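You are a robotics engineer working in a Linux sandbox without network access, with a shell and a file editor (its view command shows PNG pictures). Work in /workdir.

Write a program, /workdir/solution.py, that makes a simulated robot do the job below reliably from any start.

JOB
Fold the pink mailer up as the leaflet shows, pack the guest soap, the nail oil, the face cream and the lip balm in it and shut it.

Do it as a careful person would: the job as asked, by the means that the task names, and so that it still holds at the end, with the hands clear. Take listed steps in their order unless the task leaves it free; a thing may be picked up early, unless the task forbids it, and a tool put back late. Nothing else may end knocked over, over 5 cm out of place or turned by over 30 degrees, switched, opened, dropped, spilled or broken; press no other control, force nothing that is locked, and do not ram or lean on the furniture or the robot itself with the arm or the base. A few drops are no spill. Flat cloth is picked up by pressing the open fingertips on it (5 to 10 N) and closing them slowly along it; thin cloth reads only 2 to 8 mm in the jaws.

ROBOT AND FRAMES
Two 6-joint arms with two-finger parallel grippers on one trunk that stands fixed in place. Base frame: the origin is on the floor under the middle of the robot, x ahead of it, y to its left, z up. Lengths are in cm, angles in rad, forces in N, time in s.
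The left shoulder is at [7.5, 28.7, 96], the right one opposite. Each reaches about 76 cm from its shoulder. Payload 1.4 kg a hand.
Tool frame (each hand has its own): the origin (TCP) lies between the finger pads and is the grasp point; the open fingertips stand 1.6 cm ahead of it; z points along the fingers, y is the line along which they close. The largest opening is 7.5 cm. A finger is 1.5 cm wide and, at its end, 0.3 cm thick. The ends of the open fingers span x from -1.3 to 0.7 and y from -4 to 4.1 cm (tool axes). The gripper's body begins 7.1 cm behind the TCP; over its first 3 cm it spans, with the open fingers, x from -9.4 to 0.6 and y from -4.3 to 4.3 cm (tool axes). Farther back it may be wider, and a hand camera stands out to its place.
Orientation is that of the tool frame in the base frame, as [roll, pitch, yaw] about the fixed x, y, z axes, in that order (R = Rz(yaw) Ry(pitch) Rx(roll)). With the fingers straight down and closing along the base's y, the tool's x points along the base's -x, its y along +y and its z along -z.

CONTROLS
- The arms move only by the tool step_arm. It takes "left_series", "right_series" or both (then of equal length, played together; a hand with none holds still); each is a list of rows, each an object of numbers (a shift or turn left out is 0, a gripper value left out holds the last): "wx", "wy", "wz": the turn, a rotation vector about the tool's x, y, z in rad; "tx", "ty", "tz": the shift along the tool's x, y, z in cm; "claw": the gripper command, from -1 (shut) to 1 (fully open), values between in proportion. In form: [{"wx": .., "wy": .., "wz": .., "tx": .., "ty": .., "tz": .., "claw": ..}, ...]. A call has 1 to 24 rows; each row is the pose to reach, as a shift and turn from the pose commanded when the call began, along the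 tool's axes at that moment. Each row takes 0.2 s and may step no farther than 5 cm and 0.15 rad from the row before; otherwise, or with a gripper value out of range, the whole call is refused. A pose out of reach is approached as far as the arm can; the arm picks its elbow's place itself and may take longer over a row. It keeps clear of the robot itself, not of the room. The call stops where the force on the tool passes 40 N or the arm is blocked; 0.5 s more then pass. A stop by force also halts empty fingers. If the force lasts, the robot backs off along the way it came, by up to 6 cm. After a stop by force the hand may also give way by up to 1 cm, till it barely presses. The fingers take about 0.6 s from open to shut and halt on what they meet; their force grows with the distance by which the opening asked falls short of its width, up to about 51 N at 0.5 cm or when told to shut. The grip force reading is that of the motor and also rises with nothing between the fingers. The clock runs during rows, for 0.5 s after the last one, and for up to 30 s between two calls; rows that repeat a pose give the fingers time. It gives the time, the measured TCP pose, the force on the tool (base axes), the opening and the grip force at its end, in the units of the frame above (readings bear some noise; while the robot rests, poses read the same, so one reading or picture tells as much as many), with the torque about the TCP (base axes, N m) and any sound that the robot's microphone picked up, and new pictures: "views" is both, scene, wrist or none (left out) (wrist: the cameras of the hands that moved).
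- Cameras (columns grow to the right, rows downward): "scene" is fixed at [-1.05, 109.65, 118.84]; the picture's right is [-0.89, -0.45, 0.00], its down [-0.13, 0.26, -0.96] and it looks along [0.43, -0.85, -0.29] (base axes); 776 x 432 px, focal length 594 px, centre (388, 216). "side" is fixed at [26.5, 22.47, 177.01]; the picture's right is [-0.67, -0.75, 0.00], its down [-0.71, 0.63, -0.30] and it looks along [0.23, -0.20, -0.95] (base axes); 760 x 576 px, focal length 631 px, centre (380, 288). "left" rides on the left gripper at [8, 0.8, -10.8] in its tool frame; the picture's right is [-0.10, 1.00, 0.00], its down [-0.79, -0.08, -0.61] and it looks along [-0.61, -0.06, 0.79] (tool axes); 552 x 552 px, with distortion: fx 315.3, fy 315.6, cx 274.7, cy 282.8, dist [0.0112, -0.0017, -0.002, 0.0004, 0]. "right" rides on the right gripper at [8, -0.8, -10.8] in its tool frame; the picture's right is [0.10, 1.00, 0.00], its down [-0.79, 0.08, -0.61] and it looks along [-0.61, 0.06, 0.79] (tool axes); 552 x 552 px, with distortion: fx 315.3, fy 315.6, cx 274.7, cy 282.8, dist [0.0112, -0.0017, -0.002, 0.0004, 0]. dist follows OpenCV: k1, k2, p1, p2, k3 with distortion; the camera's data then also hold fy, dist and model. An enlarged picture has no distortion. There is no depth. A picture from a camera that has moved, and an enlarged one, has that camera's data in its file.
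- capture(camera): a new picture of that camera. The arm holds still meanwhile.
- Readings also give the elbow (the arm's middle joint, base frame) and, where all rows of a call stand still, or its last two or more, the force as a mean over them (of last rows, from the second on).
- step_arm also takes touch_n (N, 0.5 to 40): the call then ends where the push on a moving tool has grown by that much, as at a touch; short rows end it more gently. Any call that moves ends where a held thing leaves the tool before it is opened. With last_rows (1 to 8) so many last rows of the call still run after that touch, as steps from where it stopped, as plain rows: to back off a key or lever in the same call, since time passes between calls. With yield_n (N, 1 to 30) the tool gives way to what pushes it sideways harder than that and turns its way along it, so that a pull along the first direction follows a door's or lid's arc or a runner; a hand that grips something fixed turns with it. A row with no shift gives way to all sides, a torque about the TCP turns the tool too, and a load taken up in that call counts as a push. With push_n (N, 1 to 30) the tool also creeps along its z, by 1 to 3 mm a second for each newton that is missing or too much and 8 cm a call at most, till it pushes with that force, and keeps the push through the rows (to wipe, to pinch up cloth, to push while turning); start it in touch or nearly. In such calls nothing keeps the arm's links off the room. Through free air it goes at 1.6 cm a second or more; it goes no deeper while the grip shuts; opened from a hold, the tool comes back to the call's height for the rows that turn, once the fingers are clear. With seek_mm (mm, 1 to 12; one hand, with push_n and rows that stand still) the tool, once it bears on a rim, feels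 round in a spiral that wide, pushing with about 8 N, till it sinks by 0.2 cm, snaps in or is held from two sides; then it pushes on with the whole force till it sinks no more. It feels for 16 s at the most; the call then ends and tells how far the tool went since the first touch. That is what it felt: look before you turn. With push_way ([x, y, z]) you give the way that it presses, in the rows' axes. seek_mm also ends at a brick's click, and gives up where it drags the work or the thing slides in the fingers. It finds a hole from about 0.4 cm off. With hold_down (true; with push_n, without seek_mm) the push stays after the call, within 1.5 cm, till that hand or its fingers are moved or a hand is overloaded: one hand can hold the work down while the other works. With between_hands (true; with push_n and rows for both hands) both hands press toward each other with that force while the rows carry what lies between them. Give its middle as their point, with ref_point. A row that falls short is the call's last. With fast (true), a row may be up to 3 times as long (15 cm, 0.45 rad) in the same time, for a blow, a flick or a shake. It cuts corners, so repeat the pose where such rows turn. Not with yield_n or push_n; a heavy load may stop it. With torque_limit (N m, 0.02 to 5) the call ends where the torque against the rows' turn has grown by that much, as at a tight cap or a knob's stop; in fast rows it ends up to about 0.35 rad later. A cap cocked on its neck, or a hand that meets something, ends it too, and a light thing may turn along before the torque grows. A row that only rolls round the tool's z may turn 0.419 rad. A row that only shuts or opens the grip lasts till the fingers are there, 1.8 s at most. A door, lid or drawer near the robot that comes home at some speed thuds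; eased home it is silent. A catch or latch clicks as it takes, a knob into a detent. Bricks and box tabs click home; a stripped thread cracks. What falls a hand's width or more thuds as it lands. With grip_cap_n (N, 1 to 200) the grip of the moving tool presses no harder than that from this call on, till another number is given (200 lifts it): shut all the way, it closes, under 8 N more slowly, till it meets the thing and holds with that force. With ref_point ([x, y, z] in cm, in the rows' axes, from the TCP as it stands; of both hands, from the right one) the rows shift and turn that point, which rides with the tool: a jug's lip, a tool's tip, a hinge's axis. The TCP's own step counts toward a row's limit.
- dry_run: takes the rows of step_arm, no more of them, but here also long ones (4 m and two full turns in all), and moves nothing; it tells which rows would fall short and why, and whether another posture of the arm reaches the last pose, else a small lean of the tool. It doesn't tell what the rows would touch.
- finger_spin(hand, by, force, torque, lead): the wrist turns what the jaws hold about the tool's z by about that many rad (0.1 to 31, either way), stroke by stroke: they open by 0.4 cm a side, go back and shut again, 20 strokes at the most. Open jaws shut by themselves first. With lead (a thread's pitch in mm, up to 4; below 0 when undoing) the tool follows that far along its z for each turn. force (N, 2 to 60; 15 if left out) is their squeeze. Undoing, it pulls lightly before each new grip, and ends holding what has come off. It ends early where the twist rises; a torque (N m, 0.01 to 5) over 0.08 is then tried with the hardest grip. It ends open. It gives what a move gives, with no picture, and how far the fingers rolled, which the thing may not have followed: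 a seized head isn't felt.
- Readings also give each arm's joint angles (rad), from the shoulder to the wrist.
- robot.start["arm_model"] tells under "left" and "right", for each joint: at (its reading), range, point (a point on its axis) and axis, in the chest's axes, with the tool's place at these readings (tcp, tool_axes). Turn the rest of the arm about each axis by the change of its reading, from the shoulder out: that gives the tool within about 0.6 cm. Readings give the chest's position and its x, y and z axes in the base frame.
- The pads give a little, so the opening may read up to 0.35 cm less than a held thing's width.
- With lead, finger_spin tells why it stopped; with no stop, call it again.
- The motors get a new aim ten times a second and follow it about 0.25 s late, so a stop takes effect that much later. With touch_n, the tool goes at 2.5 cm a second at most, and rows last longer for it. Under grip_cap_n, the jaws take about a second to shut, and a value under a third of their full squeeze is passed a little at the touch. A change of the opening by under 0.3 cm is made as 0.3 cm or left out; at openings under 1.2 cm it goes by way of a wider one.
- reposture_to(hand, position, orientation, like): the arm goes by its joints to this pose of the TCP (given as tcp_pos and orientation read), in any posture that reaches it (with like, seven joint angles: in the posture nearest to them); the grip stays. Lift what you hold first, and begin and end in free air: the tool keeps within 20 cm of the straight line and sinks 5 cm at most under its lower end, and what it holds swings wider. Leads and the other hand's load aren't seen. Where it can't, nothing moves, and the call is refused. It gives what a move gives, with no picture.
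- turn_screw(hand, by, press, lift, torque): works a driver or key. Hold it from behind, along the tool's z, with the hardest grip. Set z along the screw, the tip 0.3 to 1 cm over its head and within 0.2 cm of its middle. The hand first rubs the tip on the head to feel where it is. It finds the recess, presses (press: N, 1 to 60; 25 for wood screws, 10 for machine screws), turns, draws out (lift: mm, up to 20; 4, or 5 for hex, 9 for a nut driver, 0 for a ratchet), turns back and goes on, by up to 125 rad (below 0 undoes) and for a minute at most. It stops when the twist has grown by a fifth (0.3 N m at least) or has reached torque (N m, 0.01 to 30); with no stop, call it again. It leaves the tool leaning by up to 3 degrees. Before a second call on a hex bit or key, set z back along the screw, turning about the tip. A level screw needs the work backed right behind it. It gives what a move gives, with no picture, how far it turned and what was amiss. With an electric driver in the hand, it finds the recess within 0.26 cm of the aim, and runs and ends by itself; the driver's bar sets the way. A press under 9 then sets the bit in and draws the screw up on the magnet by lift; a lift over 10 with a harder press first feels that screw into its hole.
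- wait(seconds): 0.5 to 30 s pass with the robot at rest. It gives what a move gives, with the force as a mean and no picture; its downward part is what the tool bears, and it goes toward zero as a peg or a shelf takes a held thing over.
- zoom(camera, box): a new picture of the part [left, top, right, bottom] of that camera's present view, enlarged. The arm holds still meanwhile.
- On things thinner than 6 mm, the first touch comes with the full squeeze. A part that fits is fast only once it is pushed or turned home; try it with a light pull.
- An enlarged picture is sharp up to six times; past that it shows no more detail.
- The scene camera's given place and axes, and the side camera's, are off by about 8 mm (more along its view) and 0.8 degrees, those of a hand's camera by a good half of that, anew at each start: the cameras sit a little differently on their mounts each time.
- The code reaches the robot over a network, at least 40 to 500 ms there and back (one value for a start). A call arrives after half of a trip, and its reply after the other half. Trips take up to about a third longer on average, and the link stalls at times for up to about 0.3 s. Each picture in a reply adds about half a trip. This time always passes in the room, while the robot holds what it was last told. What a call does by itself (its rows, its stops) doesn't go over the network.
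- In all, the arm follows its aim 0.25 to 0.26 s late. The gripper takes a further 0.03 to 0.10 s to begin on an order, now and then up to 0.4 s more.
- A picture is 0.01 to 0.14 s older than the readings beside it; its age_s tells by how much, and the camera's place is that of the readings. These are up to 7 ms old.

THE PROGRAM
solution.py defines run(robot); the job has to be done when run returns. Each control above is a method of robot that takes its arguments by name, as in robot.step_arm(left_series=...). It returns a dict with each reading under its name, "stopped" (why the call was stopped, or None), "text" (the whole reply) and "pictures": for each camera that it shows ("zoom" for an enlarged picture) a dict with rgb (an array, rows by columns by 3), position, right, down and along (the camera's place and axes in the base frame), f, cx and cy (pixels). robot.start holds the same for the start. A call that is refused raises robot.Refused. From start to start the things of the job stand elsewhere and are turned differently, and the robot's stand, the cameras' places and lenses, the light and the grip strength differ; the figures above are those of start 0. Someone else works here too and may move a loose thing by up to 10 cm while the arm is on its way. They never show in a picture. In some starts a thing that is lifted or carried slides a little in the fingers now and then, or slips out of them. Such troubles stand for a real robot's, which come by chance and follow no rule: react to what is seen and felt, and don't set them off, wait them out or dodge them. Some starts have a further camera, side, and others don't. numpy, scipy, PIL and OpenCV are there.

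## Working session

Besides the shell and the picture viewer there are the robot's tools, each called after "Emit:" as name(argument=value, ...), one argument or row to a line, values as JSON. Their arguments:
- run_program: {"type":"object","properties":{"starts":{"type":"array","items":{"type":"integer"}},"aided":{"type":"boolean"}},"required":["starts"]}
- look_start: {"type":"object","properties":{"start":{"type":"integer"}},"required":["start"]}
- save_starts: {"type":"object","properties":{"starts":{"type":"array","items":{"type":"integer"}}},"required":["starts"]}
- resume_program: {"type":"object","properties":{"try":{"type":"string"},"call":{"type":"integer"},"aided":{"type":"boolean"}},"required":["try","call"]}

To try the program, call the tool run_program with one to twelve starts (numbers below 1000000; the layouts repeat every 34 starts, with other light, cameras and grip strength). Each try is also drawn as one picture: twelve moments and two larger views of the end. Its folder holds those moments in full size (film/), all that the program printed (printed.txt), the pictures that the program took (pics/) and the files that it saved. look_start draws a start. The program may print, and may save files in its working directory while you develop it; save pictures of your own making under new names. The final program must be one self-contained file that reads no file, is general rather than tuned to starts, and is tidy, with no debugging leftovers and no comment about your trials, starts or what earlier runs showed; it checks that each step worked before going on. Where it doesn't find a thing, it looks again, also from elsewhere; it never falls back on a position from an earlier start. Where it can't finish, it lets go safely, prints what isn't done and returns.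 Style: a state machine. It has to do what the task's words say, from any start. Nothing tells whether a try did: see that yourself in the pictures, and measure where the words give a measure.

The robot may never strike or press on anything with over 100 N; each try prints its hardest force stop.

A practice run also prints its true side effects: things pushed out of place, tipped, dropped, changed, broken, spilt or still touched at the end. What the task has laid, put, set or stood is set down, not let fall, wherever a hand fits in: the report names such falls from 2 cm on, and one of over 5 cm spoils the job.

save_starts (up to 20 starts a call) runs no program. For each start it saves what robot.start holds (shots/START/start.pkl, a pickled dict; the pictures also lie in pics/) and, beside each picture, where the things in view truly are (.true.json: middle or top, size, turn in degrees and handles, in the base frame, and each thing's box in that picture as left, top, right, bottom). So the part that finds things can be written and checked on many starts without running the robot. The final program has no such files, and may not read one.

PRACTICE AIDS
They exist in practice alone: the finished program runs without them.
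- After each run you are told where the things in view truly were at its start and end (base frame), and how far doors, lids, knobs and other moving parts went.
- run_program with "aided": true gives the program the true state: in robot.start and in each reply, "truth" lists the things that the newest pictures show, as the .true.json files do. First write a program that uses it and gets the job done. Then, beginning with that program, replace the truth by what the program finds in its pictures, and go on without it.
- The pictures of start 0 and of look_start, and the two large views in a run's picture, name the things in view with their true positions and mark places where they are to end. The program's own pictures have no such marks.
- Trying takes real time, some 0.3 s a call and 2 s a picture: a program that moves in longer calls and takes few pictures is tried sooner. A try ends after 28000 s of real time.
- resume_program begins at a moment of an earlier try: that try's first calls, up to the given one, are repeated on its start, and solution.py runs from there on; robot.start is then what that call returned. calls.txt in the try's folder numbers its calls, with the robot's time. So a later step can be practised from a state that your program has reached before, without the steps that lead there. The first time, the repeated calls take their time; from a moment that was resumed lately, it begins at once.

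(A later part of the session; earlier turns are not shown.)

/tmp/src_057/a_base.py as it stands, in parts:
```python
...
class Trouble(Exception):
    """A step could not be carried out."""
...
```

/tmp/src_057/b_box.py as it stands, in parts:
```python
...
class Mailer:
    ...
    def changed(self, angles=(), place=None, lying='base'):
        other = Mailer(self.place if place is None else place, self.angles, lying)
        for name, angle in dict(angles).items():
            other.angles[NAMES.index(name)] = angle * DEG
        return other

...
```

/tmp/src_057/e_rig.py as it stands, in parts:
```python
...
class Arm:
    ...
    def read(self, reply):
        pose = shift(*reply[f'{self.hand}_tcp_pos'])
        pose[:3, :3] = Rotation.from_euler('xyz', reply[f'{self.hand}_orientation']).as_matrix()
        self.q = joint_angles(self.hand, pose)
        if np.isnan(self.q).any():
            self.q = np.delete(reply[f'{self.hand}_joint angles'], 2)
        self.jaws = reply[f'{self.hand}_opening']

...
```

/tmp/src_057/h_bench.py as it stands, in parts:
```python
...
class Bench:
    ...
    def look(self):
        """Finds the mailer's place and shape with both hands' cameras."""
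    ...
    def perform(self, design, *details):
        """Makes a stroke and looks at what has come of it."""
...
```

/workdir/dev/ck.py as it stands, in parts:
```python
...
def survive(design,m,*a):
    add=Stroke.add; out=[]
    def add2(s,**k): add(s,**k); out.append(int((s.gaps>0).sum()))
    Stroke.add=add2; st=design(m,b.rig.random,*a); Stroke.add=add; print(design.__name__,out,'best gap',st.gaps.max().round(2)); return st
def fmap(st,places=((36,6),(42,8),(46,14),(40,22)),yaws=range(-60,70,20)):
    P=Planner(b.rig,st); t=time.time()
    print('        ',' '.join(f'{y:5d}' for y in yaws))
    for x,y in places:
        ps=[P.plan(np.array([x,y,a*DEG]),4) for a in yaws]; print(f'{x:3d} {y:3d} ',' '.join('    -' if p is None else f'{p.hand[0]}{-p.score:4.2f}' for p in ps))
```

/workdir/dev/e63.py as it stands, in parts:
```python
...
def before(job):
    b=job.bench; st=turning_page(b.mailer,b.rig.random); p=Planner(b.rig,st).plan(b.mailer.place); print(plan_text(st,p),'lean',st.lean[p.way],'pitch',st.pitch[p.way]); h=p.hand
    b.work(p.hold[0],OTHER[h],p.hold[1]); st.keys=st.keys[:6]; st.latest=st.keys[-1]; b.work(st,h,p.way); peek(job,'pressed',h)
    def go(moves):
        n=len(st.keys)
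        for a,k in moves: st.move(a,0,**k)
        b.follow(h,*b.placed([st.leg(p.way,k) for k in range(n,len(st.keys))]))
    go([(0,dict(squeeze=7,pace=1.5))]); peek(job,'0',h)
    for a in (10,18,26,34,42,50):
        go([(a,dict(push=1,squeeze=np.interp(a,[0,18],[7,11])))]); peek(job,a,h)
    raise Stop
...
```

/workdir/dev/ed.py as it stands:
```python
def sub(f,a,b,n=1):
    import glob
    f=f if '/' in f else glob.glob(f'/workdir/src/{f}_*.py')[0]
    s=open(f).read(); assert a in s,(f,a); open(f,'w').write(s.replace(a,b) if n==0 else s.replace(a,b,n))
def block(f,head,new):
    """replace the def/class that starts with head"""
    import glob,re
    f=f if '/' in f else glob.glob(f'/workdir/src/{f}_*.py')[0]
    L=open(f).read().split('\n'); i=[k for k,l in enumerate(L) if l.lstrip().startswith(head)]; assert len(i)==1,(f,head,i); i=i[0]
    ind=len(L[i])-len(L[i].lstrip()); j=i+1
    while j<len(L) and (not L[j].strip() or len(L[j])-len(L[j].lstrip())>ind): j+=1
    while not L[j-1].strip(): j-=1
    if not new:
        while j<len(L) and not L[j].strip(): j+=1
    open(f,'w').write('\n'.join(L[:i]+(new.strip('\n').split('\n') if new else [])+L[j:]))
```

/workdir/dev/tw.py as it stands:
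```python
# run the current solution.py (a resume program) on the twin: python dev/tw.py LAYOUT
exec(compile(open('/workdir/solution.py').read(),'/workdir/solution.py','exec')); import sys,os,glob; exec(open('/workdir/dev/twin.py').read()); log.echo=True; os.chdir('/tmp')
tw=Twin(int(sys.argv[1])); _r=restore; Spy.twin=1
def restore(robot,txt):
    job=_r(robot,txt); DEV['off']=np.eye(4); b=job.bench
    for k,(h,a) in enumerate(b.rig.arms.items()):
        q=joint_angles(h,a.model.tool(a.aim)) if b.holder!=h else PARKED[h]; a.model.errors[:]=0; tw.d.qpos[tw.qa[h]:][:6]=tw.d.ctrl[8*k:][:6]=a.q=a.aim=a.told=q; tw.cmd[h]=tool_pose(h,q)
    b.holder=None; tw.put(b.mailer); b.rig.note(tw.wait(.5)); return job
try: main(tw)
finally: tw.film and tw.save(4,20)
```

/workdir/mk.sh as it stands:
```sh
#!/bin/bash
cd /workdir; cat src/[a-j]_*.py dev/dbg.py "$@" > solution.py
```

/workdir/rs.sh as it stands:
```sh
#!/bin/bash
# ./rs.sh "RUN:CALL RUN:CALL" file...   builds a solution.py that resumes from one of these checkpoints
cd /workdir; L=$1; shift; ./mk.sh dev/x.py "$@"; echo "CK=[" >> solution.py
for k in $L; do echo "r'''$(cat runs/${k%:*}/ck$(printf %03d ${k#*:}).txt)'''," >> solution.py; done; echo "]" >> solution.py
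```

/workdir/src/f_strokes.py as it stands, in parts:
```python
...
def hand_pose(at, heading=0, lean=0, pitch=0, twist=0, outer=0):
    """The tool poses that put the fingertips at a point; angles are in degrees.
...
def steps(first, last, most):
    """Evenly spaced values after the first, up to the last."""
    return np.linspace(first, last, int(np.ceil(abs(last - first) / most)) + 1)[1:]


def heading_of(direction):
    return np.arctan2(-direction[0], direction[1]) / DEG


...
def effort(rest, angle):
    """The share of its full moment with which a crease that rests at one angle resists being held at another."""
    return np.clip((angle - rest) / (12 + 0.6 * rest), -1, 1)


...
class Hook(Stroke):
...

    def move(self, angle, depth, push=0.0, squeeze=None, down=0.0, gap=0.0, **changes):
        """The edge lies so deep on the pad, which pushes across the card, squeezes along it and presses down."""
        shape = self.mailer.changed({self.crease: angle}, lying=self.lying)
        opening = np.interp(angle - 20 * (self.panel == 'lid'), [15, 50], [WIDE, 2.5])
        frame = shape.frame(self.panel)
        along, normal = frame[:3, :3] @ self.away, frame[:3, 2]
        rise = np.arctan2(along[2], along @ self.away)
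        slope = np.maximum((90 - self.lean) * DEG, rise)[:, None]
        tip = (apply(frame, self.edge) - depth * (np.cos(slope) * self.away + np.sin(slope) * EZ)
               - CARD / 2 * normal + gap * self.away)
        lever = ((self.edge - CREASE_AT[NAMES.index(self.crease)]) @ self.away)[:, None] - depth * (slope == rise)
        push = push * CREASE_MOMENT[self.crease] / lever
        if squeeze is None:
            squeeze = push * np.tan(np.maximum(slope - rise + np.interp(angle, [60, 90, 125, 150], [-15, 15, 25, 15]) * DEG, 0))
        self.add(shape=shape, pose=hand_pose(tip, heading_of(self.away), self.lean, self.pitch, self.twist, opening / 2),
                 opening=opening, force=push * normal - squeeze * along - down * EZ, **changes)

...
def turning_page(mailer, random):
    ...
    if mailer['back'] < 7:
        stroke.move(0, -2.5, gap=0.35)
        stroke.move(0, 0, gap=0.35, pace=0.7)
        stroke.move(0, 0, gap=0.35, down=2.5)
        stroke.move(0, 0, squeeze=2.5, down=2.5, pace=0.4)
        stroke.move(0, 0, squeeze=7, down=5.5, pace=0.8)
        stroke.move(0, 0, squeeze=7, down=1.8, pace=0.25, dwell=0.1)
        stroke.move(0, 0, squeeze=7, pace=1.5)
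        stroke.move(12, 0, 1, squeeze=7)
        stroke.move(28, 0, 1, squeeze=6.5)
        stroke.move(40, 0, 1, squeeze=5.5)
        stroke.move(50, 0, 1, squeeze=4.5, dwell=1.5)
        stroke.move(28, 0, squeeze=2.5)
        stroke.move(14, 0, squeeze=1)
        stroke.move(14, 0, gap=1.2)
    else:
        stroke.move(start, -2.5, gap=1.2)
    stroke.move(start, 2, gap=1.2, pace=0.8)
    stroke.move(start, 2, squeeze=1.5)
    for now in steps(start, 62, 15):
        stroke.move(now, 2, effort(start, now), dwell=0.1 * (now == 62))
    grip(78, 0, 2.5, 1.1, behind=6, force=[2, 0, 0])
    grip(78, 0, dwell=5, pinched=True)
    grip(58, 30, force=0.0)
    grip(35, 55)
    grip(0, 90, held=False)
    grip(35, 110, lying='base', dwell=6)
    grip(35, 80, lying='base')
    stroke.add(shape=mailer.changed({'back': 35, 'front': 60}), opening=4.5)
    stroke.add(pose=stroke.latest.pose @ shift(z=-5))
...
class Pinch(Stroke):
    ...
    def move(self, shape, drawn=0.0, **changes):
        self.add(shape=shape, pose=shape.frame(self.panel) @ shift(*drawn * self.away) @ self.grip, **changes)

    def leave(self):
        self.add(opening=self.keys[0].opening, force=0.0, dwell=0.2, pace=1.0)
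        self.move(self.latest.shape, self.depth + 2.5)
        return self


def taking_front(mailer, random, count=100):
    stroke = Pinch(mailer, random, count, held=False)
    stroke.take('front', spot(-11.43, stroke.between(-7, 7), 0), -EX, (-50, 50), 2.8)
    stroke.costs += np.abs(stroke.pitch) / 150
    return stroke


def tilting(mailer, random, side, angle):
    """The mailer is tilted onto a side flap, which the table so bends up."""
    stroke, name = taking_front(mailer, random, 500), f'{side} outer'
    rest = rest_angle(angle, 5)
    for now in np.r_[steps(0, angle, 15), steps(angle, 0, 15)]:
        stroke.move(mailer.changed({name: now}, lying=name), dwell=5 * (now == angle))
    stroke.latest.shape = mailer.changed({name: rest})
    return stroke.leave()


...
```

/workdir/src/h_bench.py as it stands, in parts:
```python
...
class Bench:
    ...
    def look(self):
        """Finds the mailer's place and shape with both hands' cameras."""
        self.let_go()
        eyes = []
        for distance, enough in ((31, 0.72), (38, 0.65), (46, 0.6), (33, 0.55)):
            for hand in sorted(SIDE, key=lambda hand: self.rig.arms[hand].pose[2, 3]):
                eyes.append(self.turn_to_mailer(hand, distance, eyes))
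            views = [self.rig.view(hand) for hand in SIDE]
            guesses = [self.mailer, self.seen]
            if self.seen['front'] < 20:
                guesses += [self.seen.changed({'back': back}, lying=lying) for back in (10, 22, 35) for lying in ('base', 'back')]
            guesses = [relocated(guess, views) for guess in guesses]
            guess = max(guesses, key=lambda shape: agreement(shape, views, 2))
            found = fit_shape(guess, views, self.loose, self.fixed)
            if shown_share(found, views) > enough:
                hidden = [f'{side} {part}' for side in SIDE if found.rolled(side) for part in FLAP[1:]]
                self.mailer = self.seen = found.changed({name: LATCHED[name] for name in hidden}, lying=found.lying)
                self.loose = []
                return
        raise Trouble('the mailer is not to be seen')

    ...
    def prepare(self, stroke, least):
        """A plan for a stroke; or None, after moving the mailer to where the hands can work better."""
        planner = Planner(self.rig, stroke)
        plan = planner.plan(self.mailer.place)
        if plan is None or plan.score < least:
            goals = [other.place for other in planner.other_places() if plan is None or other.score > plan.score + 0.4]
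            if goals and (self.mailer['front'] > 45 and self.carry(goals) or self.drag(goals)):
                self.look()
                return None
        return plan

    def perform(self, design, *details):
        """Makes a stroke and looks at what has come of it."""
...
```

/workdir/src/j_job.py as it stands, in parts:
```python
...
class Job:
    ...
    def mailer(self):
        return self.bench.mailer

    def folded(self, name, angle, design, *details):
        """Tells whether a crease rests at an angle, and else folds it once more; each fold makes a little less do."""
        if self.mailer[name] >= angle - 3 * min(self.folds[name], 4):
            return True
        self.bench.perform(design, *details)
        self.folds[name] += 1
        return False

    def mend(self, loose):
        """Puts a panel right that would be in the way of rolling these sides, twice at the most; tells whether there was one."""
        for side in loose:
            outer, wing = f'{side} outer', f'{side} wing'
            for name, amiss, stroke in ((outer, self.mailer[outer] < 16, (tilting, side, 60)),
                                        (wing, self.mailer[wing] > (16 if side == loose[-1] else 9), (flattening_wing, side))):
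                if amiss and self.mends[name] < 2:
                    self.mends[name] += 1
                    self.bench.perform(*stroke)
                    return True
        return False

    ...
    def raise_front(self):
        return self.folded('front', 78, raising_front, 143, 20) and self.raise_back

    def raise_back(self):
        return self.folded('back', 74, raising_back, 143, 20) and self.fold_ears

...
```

View /workdir/pics/sheet.png

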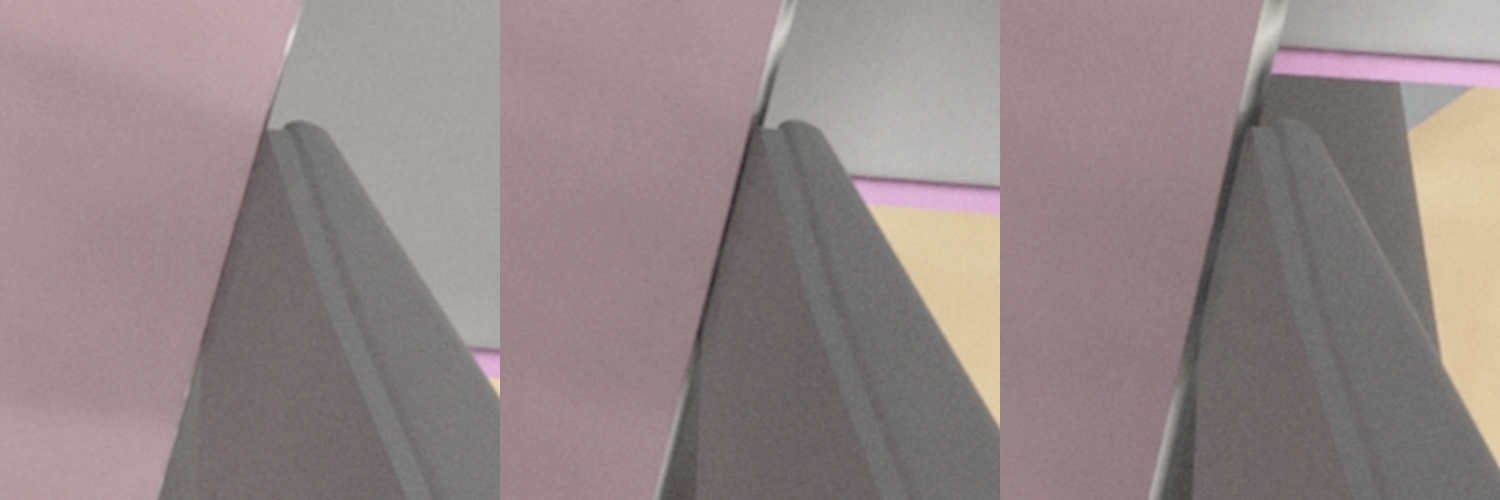

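```bash
cd /workdir && python - <<'E'
import sys; sys.path.insert(0,'dev')
from ed import *
sub('f',"def move(self, angle, depth, push=0.0, squeeze=None, down=0.0, gap=0.0, **changes):","def move(self, angle, depth, push=0.0, squeeze=None, down=0.0, gap=0.0, nod=0.0, **changes):")
sub('f',"pose=hand_pose(tip, heading_of(self.away), self.lean, self.pitch, self.twist, opening / 2),","pose=hand_pose(tip, heading_of(self.away), self.lean - nod, self.pitch, self.twist, opening / 2),")
sub('f',"""        stroke.move(12, 0, 1, squeeze=7)
        stroke.move(28, 0, 1, squeeze=6.5)
        stroke.move(40, 0, 1, squeeze=5.5)
        stroke.move(50, 0, 1, squeeze=4.5, dwell=1.5)
        stroke.move(28, 0, squeeze=2.5)
""","""        for now in (12, 26, 38, 50):
            stroke.move(now, 0, 1, squeeze=7, nod=NOD * now, dwell=1.5 * (now == 50))
        stroke.move(28, 0, squeeze=2.5, nod=NOD * 28)
""")
s=open('dev/e63.py').read()
s=s.replace("squeeze=np.interp(a,[0,18],[7,11])","squeeze=7,nod=NOD*a")+"NOD=0.6\n"
open('dev/e63.py','w').write(s)
E
./rs.sh "062_start51:91 062_start48:73" dev/e63.py; cat dev/ck.py; cat src/g_plan.py
```

```text
# exec this after ./rs.sh: gives tw,b on the twin
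exec(open('/workdir/dev/tw.py').read().split('try: main')[0].replace('int(sys.argv[1])','LAYOUT'))
job=DEV["job"]=restore(tw,CK); b=job.bench
def survive(design,m,*a):
    add=Stroke.add; out=[]
    def add2(s,**k): add(s,**k); out.append(int((s.gaps>0).sum()))
    Stroke.add=add2; st=design(m,b.rig.random,*a); Stroke.add=add; print(design.__name__,out,'best gap',st.gaps.max().round(2)); return st
def fmap(st,places=((36,6),(42,8),(46,14),(40,22)),yaws=range(-60,70,20)):
    P=Planner(b.rig,st); t=time.time()
    print('        ',' '.join(f'{y:5d}' for y in yaws))
    for x,y in places:
        ps=[P.plan(np.array([x,y,a*DEG]),4) for a in yaws]; print(f'{x:3d} {y:3d} ',' '.join('    -' if p is None else f'{p.hand[0]}{-p.score:4.2f}' for p in ps))


# ---------------------------------------------------------------- planning

HOLD_TWIST = 13.0  # N cm that a hold bears for each cm between its fingers
MOST_GIVE = 21.5  # an arm that is told to go farther than this beyond what it presses on counts as blocked


def sliding(forces):
    """What is left of pushes on the card after the friction that they cause themselves."""
    level = forces * [1, 1, 0]
    return unit(level) * np.maximum(np.linalg.norm(level, axis=-1) + 0.4 * np.minimum(forces[..., 2], 0), 0)[..., None]


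def worth(margins):
    """Rates margins that are scaled so that 1 is plenty; any that is used up rules a choice out."""
    margins = np.nan_to_num(np.array(np.broadcast_arrays(*margins)), nan=-1.0)
    return np.where(margins.min(0) > 0, -(np.maximum(1 - margins, 0)**2).sum(0), -np.inf)


@dataclasses.dataclass
class Plan:
    """A hand and a way for a stroke, and the stroke and way with which the other hand holds the card."""
    score: float
    place: np.ndarray
    hand: str
    way: int
    hold: tuple


class Planner:
    """Chooses among the ways of one stroke, wherever the mailer lies."""

    def __init__(self, rig, stroke):
        self.rig, self.room, self.stroke, self.held = rig, rig.room, stroke, stroke.keys[0].held
        merits = worth([stroke.gaps / 1.2]) - stroke.costs
        self.ways = np.argsort(-merits)[:min(np.isfinite(merits).sum(), 3000)]
        self.merits = merits[self.ways]
        self.poses, self.openings, self.forces = (
            np.stack([getattr(key, part)[self.ways] for key in stroke.keys], 1) for part in ('pose', 'opening', 'force'))
        self.sequels = [Planner(rig, sequel) for sequel in stroke.sequels]

    def hold(self):
        return self.stroke.holding()

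    def room_gaps(self, balls):
        """Gaps to the room and the robot; the fingers may touch the bare table, but not at its edge."""
        gaps, heights = self.room.gaps(balls), balls[..., 2] - BALL_RADII - TABLE
        touching = (gaps >= heights - 0.01) & (gaps > -0.1) & (BEHIND_TIP < 6)
        at_edge = (np.abs(self.room.depth[grid_cells(balls)]) < 2) & (heights < 0.15)
        return np.minimum(np.select([at_edge, touching], [-1.0, 9.0], gaps).min(-1), self.room.body_gap(balls))

    def wrist_gaps(self, balls, place, keys):
        """Gaps between the card and the wrist or forearm, which are given for each of these keys."""
        behind = (BEHIND_TIP >= 20) & (BEHIND_TIP <= 30)
        balls = apply(self.stroke.mailer.pose @ inv(on_table(place)), balls[..., behind, :])
        return np.min([(key.shape.distance(balls[:, k]) - BALL_RADII[behind]).min(1) for k, key in enumerate(keys)], 0) + 0.5

    def _workers(self, hand, place, most):
        """The best ways for a hand on its own: their scores, numbers and balls."""
        model, count = self.rig.arms[hand].model, len(self.stroke.keys)
        merits = self.merits + self.stroke.suits[hand][self.ways]
        rows = np.flatnonzero(np.isfinite(merits))
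        for key in (0, -1, count // 3, 2 * count // 3):
            rows = rows[ease(model.joints(on_table(place) @ self.poses[rows, key])) > 0.04]
        rows = rows[:20 * most]
        q = model.joints(on_table(place) @ self.poses[rows])
        told = q + yielding(hand, q, self.forces[rows] @ on_table(place)[:3, :3].T)
        room = np.minimum(ease(q), joint_room(told) + 0.03).min(1)
        good = (room > 0.04) & (np.abs(np.diff(q, axis=1)).max((1, 2)) < 1.5)
        rows, room = rows[good], room[good]
        balls, told = (arm_balls(model, angles[good], self.openings[rows]) for angles in (q, told))
        gaps = np.min([self.room_gaps(balls).min(1), self.room.body_gap(told).min(1), self.wrist_gaps(balls, place, self.stroke.keys)], 0)
        scores = worth([room / 0.2, gaps / 1.5]) + merits[rows]
        held = [key.held for key in self.stroke.keys]
        return [(scores[k], rows[k], np.r_[balls[k, held], told[k, held]]) for k in np.argsort(-scores)[:most] if np.isfinite(scores[k])]

    def _holders(self, hand, place, most):
        """Holds that a hand can take on its own: their scores, ways and balls."""
        model, first, last = self.rig.arms[hand].model, self.hold.keys[0], self.hold.keys[self.hold.pause]
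        ways = np.flatnonzero(self.hold.gaps > 0.3)[:3000]
        above, poses = on_table(place) @ first.pose[ways], on_table(place) @ last.pose[ways]
        room = np.minimum(*(ease(model.joints(ends), 0.6) for ends in (above, shift(z=-3) @ poses)))
        rows = np.flatnonzero((room > 0.02) & (self.room.depth[grid_cells(poses[:, :3, 3])] > 1 + last.opening[ways] / 2))
        rows = rows[np.argsort(-np.minimum(room[rows], 0.2), kind='stable')[:most]]
        ways, q = ways[rows], model.joints(poses[rows])
        told, openings = q + yielding(hand, q, last.force[ways]), last.opening[ways]
        balls, room = arm_balls(model, q, openings), np.fmin(room[rows], joint_room(told))
        keys = self.stroke.keys[::2]
        gaps = np.minimum(self.hold.gaps[ways], self.wrist_gaps(np.repeat(balls[:, None], len(keys), 1), place, keys))
        pressed = arm_balls(model, told, openings)
        give = np.linalg.norm(pressed[:, 0] - balls[:, 0], axis=1)
        margins = [room / 0.2, self.room_gaps(balls) / 1.5, gaps / 2.0, (self.room.body_gap(pressed) - 0.5) / 2.5, (MOST_GIVE - give) / 4]
        return worth(margins) - self.hold.costs[ways], ways, balls

    def plan(self, place, effort=12):
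        """The best plan with the mailer at a place, or None."""
        best = None
        for hand in SIDE:
            workers = self._workers(hand, place, effort)
            if workers and self.held:
                hold_scores, holds, hold_balls = self._holders(OTHER[hand], place, 25 * effort)
                poses, openings = (getattr(self.hold.keys[self.hold.pause], part)[holds] for part in ('pose', 'opening'))
                if not np.isfinite(hold_scores).any():
                    continue
            if workers and self.sequels:
                workers = self._with_sequels(hand, place, workers)
            for score, row, balls in workers:
                hold = None
                if best is not None and score < best.score:
                    break
                if self.held:
                    levers = self.poses[row, :, :3, 3] - poses[:, None, :3, 3]
                    strain = np.abs(np.cross(levers, sliding(self.forces[row]))[..., 2]).max(1) / (HOLD_TWIST * np.maximum(openings, 2))
                    scores = hold_scores + 0.6 * worth([1 - strain])
                    scores[gap_between(hold_balls, balls[len(balls) // 2]) < 1.5] = -np.inf
                    free = np.isfinite(scores)
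                    scores[free] += worth([(gap_between(hold_balls[free], balls) - 1.5) / 3])
                    score, hold = score + scores.max(), (self.hold, holds[scores.argmax()])
                if np.isfinite(score) and (best is None or score > best.score):
                    best = Plan(score, place, hand, self.ways[row], hold)
        return best

    def beside(self, hand, place, postures):
        """For each posture (as balls) in which the other arm may stay, the score and number of a hand's best way."""
        workers = self._workers(hand, place, 40)
        if not workers:
            return np.full(len(postures), -np.inf), [None] * len(postures)
        scores = np.array([score + worth([(gap_between(postures, balls) - 1.5) / 3]) for score, _, balls in workers])
        return scores.max(0), [self.ways[workers[k][1]] for k in scores.argmax(0)]

    def _with_sequels(self, hand, place, workers):
        """The ways of a hand, rated also by the worst stroke that the other hand is to make beside it."""
        postures = np.array([balls[self.stroke.pause] for _, _, balls in workers])
        worst = np.min([sequel.beside(OTHER[hand], place, postures)[0] for sequel in self.sequels], 0)
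        rated = [(score + 0.5 * extra, row, balls) for (score, row, balls), extra in zip(workers, worst) if np.isfinite(extra)]
        return sorted(rated, key=lambda worker: -worker[0])

    def other_places(self, wanted=8):
        """Plans with the mailer moved to where there is room for it, the best first."""
        mailer, random, room = self.stroke.mailer, self.rig.random, self.room
        places = random.uniform([24, -4, -130 * DEG], [54, 36, 150 * DEG], (5000, 3))
        places = places[room.conflicts(mailer, places, 3, 1.0) == 0]
        costs = (np.abs(places[:, 2] - mailer.place[2]) / 5 + np.abs(places[:, 2] - 20 * DEG) / 8
                 + np.linalg.norm(places[:, :2] - mailer.place[:2], axis=1) / 150
                 + np.linalg.norm(places[:, :2] - [34, 4], axis=1) / 80)
        plans = []
        for k in np.argsort(costs + random.uniform(0, 0.3, len(costs)))[:500]:
            plan = self.plan(places[k], 4)
            if plan is not None:
                plans.append((plan.score - costs[k], plan))
                if sum(plan.score > -0.6 for _, plan in plans) + len(plans) / 5 > wanted:
                    break
        return [plan for _, plan in sorted(plans, key=lambda entry: -entry[0])]
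```

```bash
cd /workdir && ./rs.sh "062_start51:91" dev/e63.py && cat > /tmp/t.py <<'E'
LAYOUT=17; exec(open('/workdir/dev/ck.py').read())
for NOD in (0,0.3,0.6):
    st=survive(turning_page,b.mailer); fmap(st,((33,11),(38,10),(42,20),(38,26)),(-60,-30,-10,10,30,60,90,105))
E
timeout 550 python /tmp/t.py
```

```text
turning_page [1200, 1200, 1200, 1200, 1200, 1200, 1200, 1200, 1200, 1200, 1200, 1200, 1200, 1200, 1199, 1123, 1123, 1123, 1123, 1123, 1060, 902, 902, 902, 902, 902, 902, 902, 902] best gap 3.01
           -60   -30   -10    10    30    60    90   105
 33  11  l0.19 l0.70     -     -     -     -     - r0.94
 38  10  l0.34 l0.31 l0.53 r0.85     -     - r1.13 r0.36
 42  20  l0.15 l0.41 l1.07     -     -     -     -     -
 38  26  l0.09 l0.29 l2.04     -     -     -     -     -
turning_page [1200, 1200, 1200, 1200, 1200, 1200, 1200, 1200, 1200, 1200, 1200, 1200, 1200, 1200, 1198, 1139, 1139, 1139, 1139, 1139, 1072, 911, 911, 911, 911, 911, 911, 911, 911] best gap 3.01
           -60   -30   -10    10    30    60    90   105
 33  11  l0.23 l0.70     -     -     -     -     - r1.25
 38  10  l0.80 l0.49 l0.71 r0.49     -     - r1.55 r0.24
 42  20  l0.15 l0.41 l0.62     -     -     -     -     -
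 38  26  l0.08 l0.56 l2.54     -     -     -     -     -
turning_page [1200, 1200, 1200, 1200, 1200, 1200, 1200, 1200, 1200, 1200, 1200, 1200, 1200, 1200, 1199, 1140, 1140, 1140, 1140, 1140, 1079, 907, 907, 907, 907, 907, 907, 907, 907] best gap 3.01
           -60   -30   -10    10    30    60    90   105
 33  11  l0.23 l1.54     -     -     -     -     -     -
 38  10  l0.90 l0.50 l0.87 r1.27     -     -     - r0.45
 42  20  l0.15 l0.49 l0.69     -     -     -     -     -
 38  26  l0.07 l0.22 l1.60     -     -     -     -     -
```

```bash
cd /workdir && sed -i 's/    b=job.bench; st=turning_page/    global NOD; NOD=0.35 if job.bench.mailer.place[2]>1 else 0.6\n    b=job.bench; st=turning_page/' dev/e63.py && ./rs.sh "062_start51:91 062_start48:73" dev/e63.py
```

```text
(no output)
```

Emit:
resume_program(
  try="062_start48",
  call=73,
  aided=true,
)

```text
start 48: the program ran to its end; ended at 237 s after 21 calls; force stops 0; side effects: gift back is still touched; gift right dust is still touched; picture: runs/067_start48/film.png
truly, at the start (base frame, cm): pink mailer middle [45.2, 18.6, 74.2], turned -46.0 degrees; guest soap middle [31.6, -21.1, 75.6], turned 80.0 degrees; pink mailer inside top [45.5, 18.9, 74.3], turned -46.0 degrees; nail oil middle [42.9, -14.5, 75.8], turned 80.0 degrees; face cream middle [33.1, -12.6, 75.9], turned 80.0 degrees; lip balm middle [41.4, -23.1, 75.4], turned 80.0 degrees; pink mailer front wall middle [39.1, 12.7, 74.2], turned to 0.0 degrees (shut 90.0, open 0.0); pink mailer left front ear middle [31.2, 21.0, 74.2], turned to 0.0 degrees (shut 90.0, open 0.0); pink mailer left outer wall middle [36.7, 27.4, 74.2], turned to 0.0 degrees (shut 90.0, open 0.0); pink mailer left wall top middle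 [34.4, 29.7, 74.2], turned to 0.0 degrees (shut 90.0, open 0.0); pink mailer left inner wall middle [32.2, 32.0, 74.2], turned to 0.0 degrees (shut 90.0, open 0.0); pink mailer right front ear middle [47.1, 4.5, 74.2], turned to -0.0 degrees (shut 90.0, open 0.0); pink mailer back wall middle [51.4, 24.6, 74.2], turned to 0.3 degrees (shut 90.0, open 0.0); pink mailer left back ear middle [43.3, 32.7, 74.2], turned to -0.0 degrees (shut 90.0, open 0.0); gift goods board middle [37.2, -17.8, 74.3], turned 80.0 degrees; pink mailer right outer wall middle [53.7, 9.8, 74.2], turned to -0.0 degrees (shut 90.0, open 0.0)
truly, at the end (base frame, cm): pink mailer middle [39.5, 18.0, 74.2], turned -92.0 degrees; guest soap middle [31.6, -21.1, 75.6], turned 80.0 degrees; pink mailer inside top [39.9, 17.9, 74.3], turned -92.0 degrees; nail oil middle [42.9, -14.5, 75.8], turned 80.0 degrees; face cream middle [33.1, -12.6, 75.9], turned 80.0 degrees; lip balm middle [41.4, -23.1, 75.4], turned 80.0 degrees; pink mailer right lid wing middle [56.2, 7.1, 74.1], turned to 0.0 degrees (shut 90.0, open 0.0); pink mailer right back ear middle [47.5, 6.2, 74.2], turned to 0.1 degrees (shut 90.0, open 0.0); pink mailer back wall middle [48.1, 17.7, 74.1], turned to -0.0 degrees (shut 90.0, open 0.0); pink mailer lid middle [56.4, 17.4, 74.1], turned to 0.0 degrees (shut 90.0, open 0.0); pink mailer right outer wall middle [39.1, 5.7, 74.2], turned to 0.0 degrees (shut 90.0, open 0.0); pink mailer right wall top middle [39.0, 2.5, 74.2], turned to 0.1 degrees (shut 90.0, open 0.0); pink mailer tuck flap middle [64.5, 17.1, 74.2], turned to 0.1 degrees (shut 90.0, open 0.0); pink mailer left outer wall middle [39.9, 30.2, 74.2], turned to -0.0 degrees (shut 90.0, open 0.0); pink mailer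 front wall middle [31.0, 18.2, 74.2], turned to 0.3 degrees (shut 90.0, open 0.0); pink mailer right inner wall middle [38.9, -0.7, 74.2], turned to -0.0 degrees (shut 90.0, open 0.0)
truly, parts that move: pink mailer front wall turns from 90 (shut) to 0 (open) degrees: 0 at the start, 0 to 2.9 on the way, 0.3 at the end; pink mailer left front ear turns from 90 (shut) to 0 (open) degrees: 0 at the start, -0.1 to 0 on the way, -0.1 at the end; pink mailer left outer wall turns from 90 (shut) to 0 (open) degrees: 0 at the start, 0 to 0 on the way, -0 at the end; pink mailer left wall top turns from 90 (shut) to 0 (open) degrees: 0 at the start, 0 to 0 on the way, -0 at the end; pink mailer left inner wall turns from 90 (shut) to 0 (open) degrees: 0 at the start, 0 to 0 on the way, 0 at the end; pink mailer right front ear turns from 90 (shut) to 0 (open) degrees: -0 at the start, -0 to -0 on the way, 0 at the end; pink mailer back wall turns from 90 (shut) to 0 (open) degrees: 0.3 at the start, -0 to 8.3 on the way, -0 at the end; pink mailer left back ear turns from 90 (shut) to 0 (open) degrees: -0 at the start, -0 to -0 on the way, -0 at the end
   plan left -1.09 [-8.1,2.8,0.8] up[-2,0,10] cam[0,-10,0] hold [12.9,-7.3,0.6] up[-1,-6,8] cam[-2,-8,-6] lean 10.831607984457598 pitch 0.2658349891179057
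80 224.0 pressed back=0.1 front=-0.0 lid=0.0 tip [-11.11   3.2    0.22] F [ 7.3 -1.3 -5. ] holder [ -4.2  -0.4 -17.3] [0.1, -2.5, 24.5] (-0.01 -0.04 0.0)
82 225.9 0 back=0.2 front=-0.0 lid=0.0 tip [-11.07   3.18   0.28] F [ 7.6 -1.5 -4. ] holder [ -4.6  -0.3 -17.6] [2.1, -2.4, 25.0] (-0.03 -0.04 0.0)
84 227.6 10 back=8.3 front=2.9 lid=0.2 tip [-10.82   3.14   3.04] F [ 6.6 -0.8 -0.3] holder [ -4.7  -0.4 -17.4] [0.6, -1.9, 24.6] (-0.09 -0.04 -0.2)
86 229.7 18 back=-0.0 front=0.3 lid=0.0 tip [-4.78  2.65  6.38] F [ 1.6 -0.6 -2.3] holder [ -4.1   0.3 -18.3] [1.2, -1.2, 22.7] (-0.05 -0.06 0.0)
88 231.5 26 back=-0.0 front=0.3 lid=0.0 tip [-3.99  2.74  7.92] F [-0.   0.  -0.1] holder [ -3.6   0.4 -18.4] [-1.3, -1.6, 20.5] (-0.05 -0.06 0.0)
90 233.2 34 back=-0.0 front=0.3 lid=0.0 tip [-3.24  2.86  9.45] F [ 0.1 -0.1 -0.7] holder [ -3.2   0.3 -18.2] [-0.8, -0.6, 20.6] (-0.05 -0.06 0.0)
92 234.8 42 back=-0.0 front=0.3 lid=0.0 tip [-2.19  2.99 10.63] F [-0.1 -0.1 -0.3] holder [ -2.9   0.  -18. ] [0.3, 0.5, 20.5] (-0.05 -0.06 0.0)
94 236.7 50 back=-0.0 front=0.3 lid=0.0 tip [-0.9   3.05 11.7 ] F [-0.1 -0.1 -0. ] holder [ -2.2   0.3 -18.4] [-2.4, -2.4, 20.6] (-0.05 -0.06 0.0)
```

```bash
cd /workdir && python - <<'E'
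import sys; sys.path.insert(0,'dev')
from ed import *
sub('f',"gap=0.0, nod=0.0, **changes):","gap=0.0, **changes):")
sub('f',"self.lean - nod,","self.lean,")
sub('f',"""        for now in (12, 26, 38, 50):
            stroke.move(now, 0, 1, squeeze=7, nod=NOD * now, dwell=1.5 * (now == 50))
        stroke.move(28, 0, squeeze=2.5, nod=NOD * 28)
""","""        firmest = np.interp(mailer['back'], [1.5, 4], [13, 8])
        for now in (10, 20, 32, 44):
            stroke.move(now, 0, 2, squeeze=np.interp(now, [0, 20], [7, firmest]), dwell=1.5 * (now == 44))
        stroke.move(28, 0, squeeze=5)
""")
sub('f',"""    stroke.move(start, 2, squeeze=1.5)
    for now in steps(start, 62, 15):
        stroke.move(now, 2, effort(start, now), dwell=0.1 * (now == 62))
""","""    stroke.move(start, 2, squeeze=3)
    for now in steps(start, 62, 15):
        stroke.move(now, 2, effort(start, now), squeeze=np.interp(now, [22, 35, 62], [5, 3, 0.5]), dwell=0.1 * (now == 62))
""")
sub('f',"""def tilting(mailer""",'''def setting_down(mailer, random):
    """A blank that has tipped onto its lid is put back on its base."""
    stroke = taking_front(mailer, random, 500)
    stroke.move(mailer.changed(lying='base'), pace=0.5)
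    return stroke.leave()


def tilting(mailer''')
sub('h',"""            guesses = [self.mailer, self.seen]
""","""            guesses = [self.mailer, self.seen]
            guesses += [shape.changed(lying='back') for shape in guesses if 10 < shape['back'] < 50]
""")
sub('h',"""                self.look()
                return None
""","""                self.look()
                if self.mailer.lying != stroke.mailer.lying:
                    raise Trouble('the mailer has tipped')
                return None
""")
sub('j',"""        return self.folded('front', 78""","""        return self.on_base() and self.folded('front', 78""")
sub('j',"""        return self.folded('back', 74""","""        return self.on_base() and self.folded('back', 74""")
sub('j',"""    def mend(self""",'''    def on_base(self):
        """Tells whether the mailer lies on its base, and else puts it there."""
        return self.mailer.lying == 'base' or self.bench.perform(setting_down)

    def mend(self''')
E
./rs.sh "062_start51:91" && sed -i 's/^for NOD.*/for _ in [0]:/' /tmp/t.py && timeout 500 python /tmp/t.py; echo "STOP='raise_front'" > dev/s1.py;  echo "STOP='fold_ears'" > dev/s2.py; ./mk.sh dev/x.py dev/s1.py
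```

```text
turning_page [1200, 1200, 1200, 1200, 1200, 1200, 1200, 1200, 1200, 1200, 1200, 1200, 1200, 1200, 1199, 1123, 1123, 1123, 1123, 1123, 1060, 902, 902, 902, 902, 902, 902, 902, 902] best gap 3.01
           -60   -30   -10    10    30    60    90   105
 33  11  l0.31 l1.35     -     -     -     -     - r0.97
 38  10  l0.49 l0.41 l1.08 r1.55     -     - r1.15 r0.36
 42  20  l0.22 l0.79 l1.57     -     -     -     -     -
 38  26  l0.09 l0.44     -     -     -     -     -     -
```

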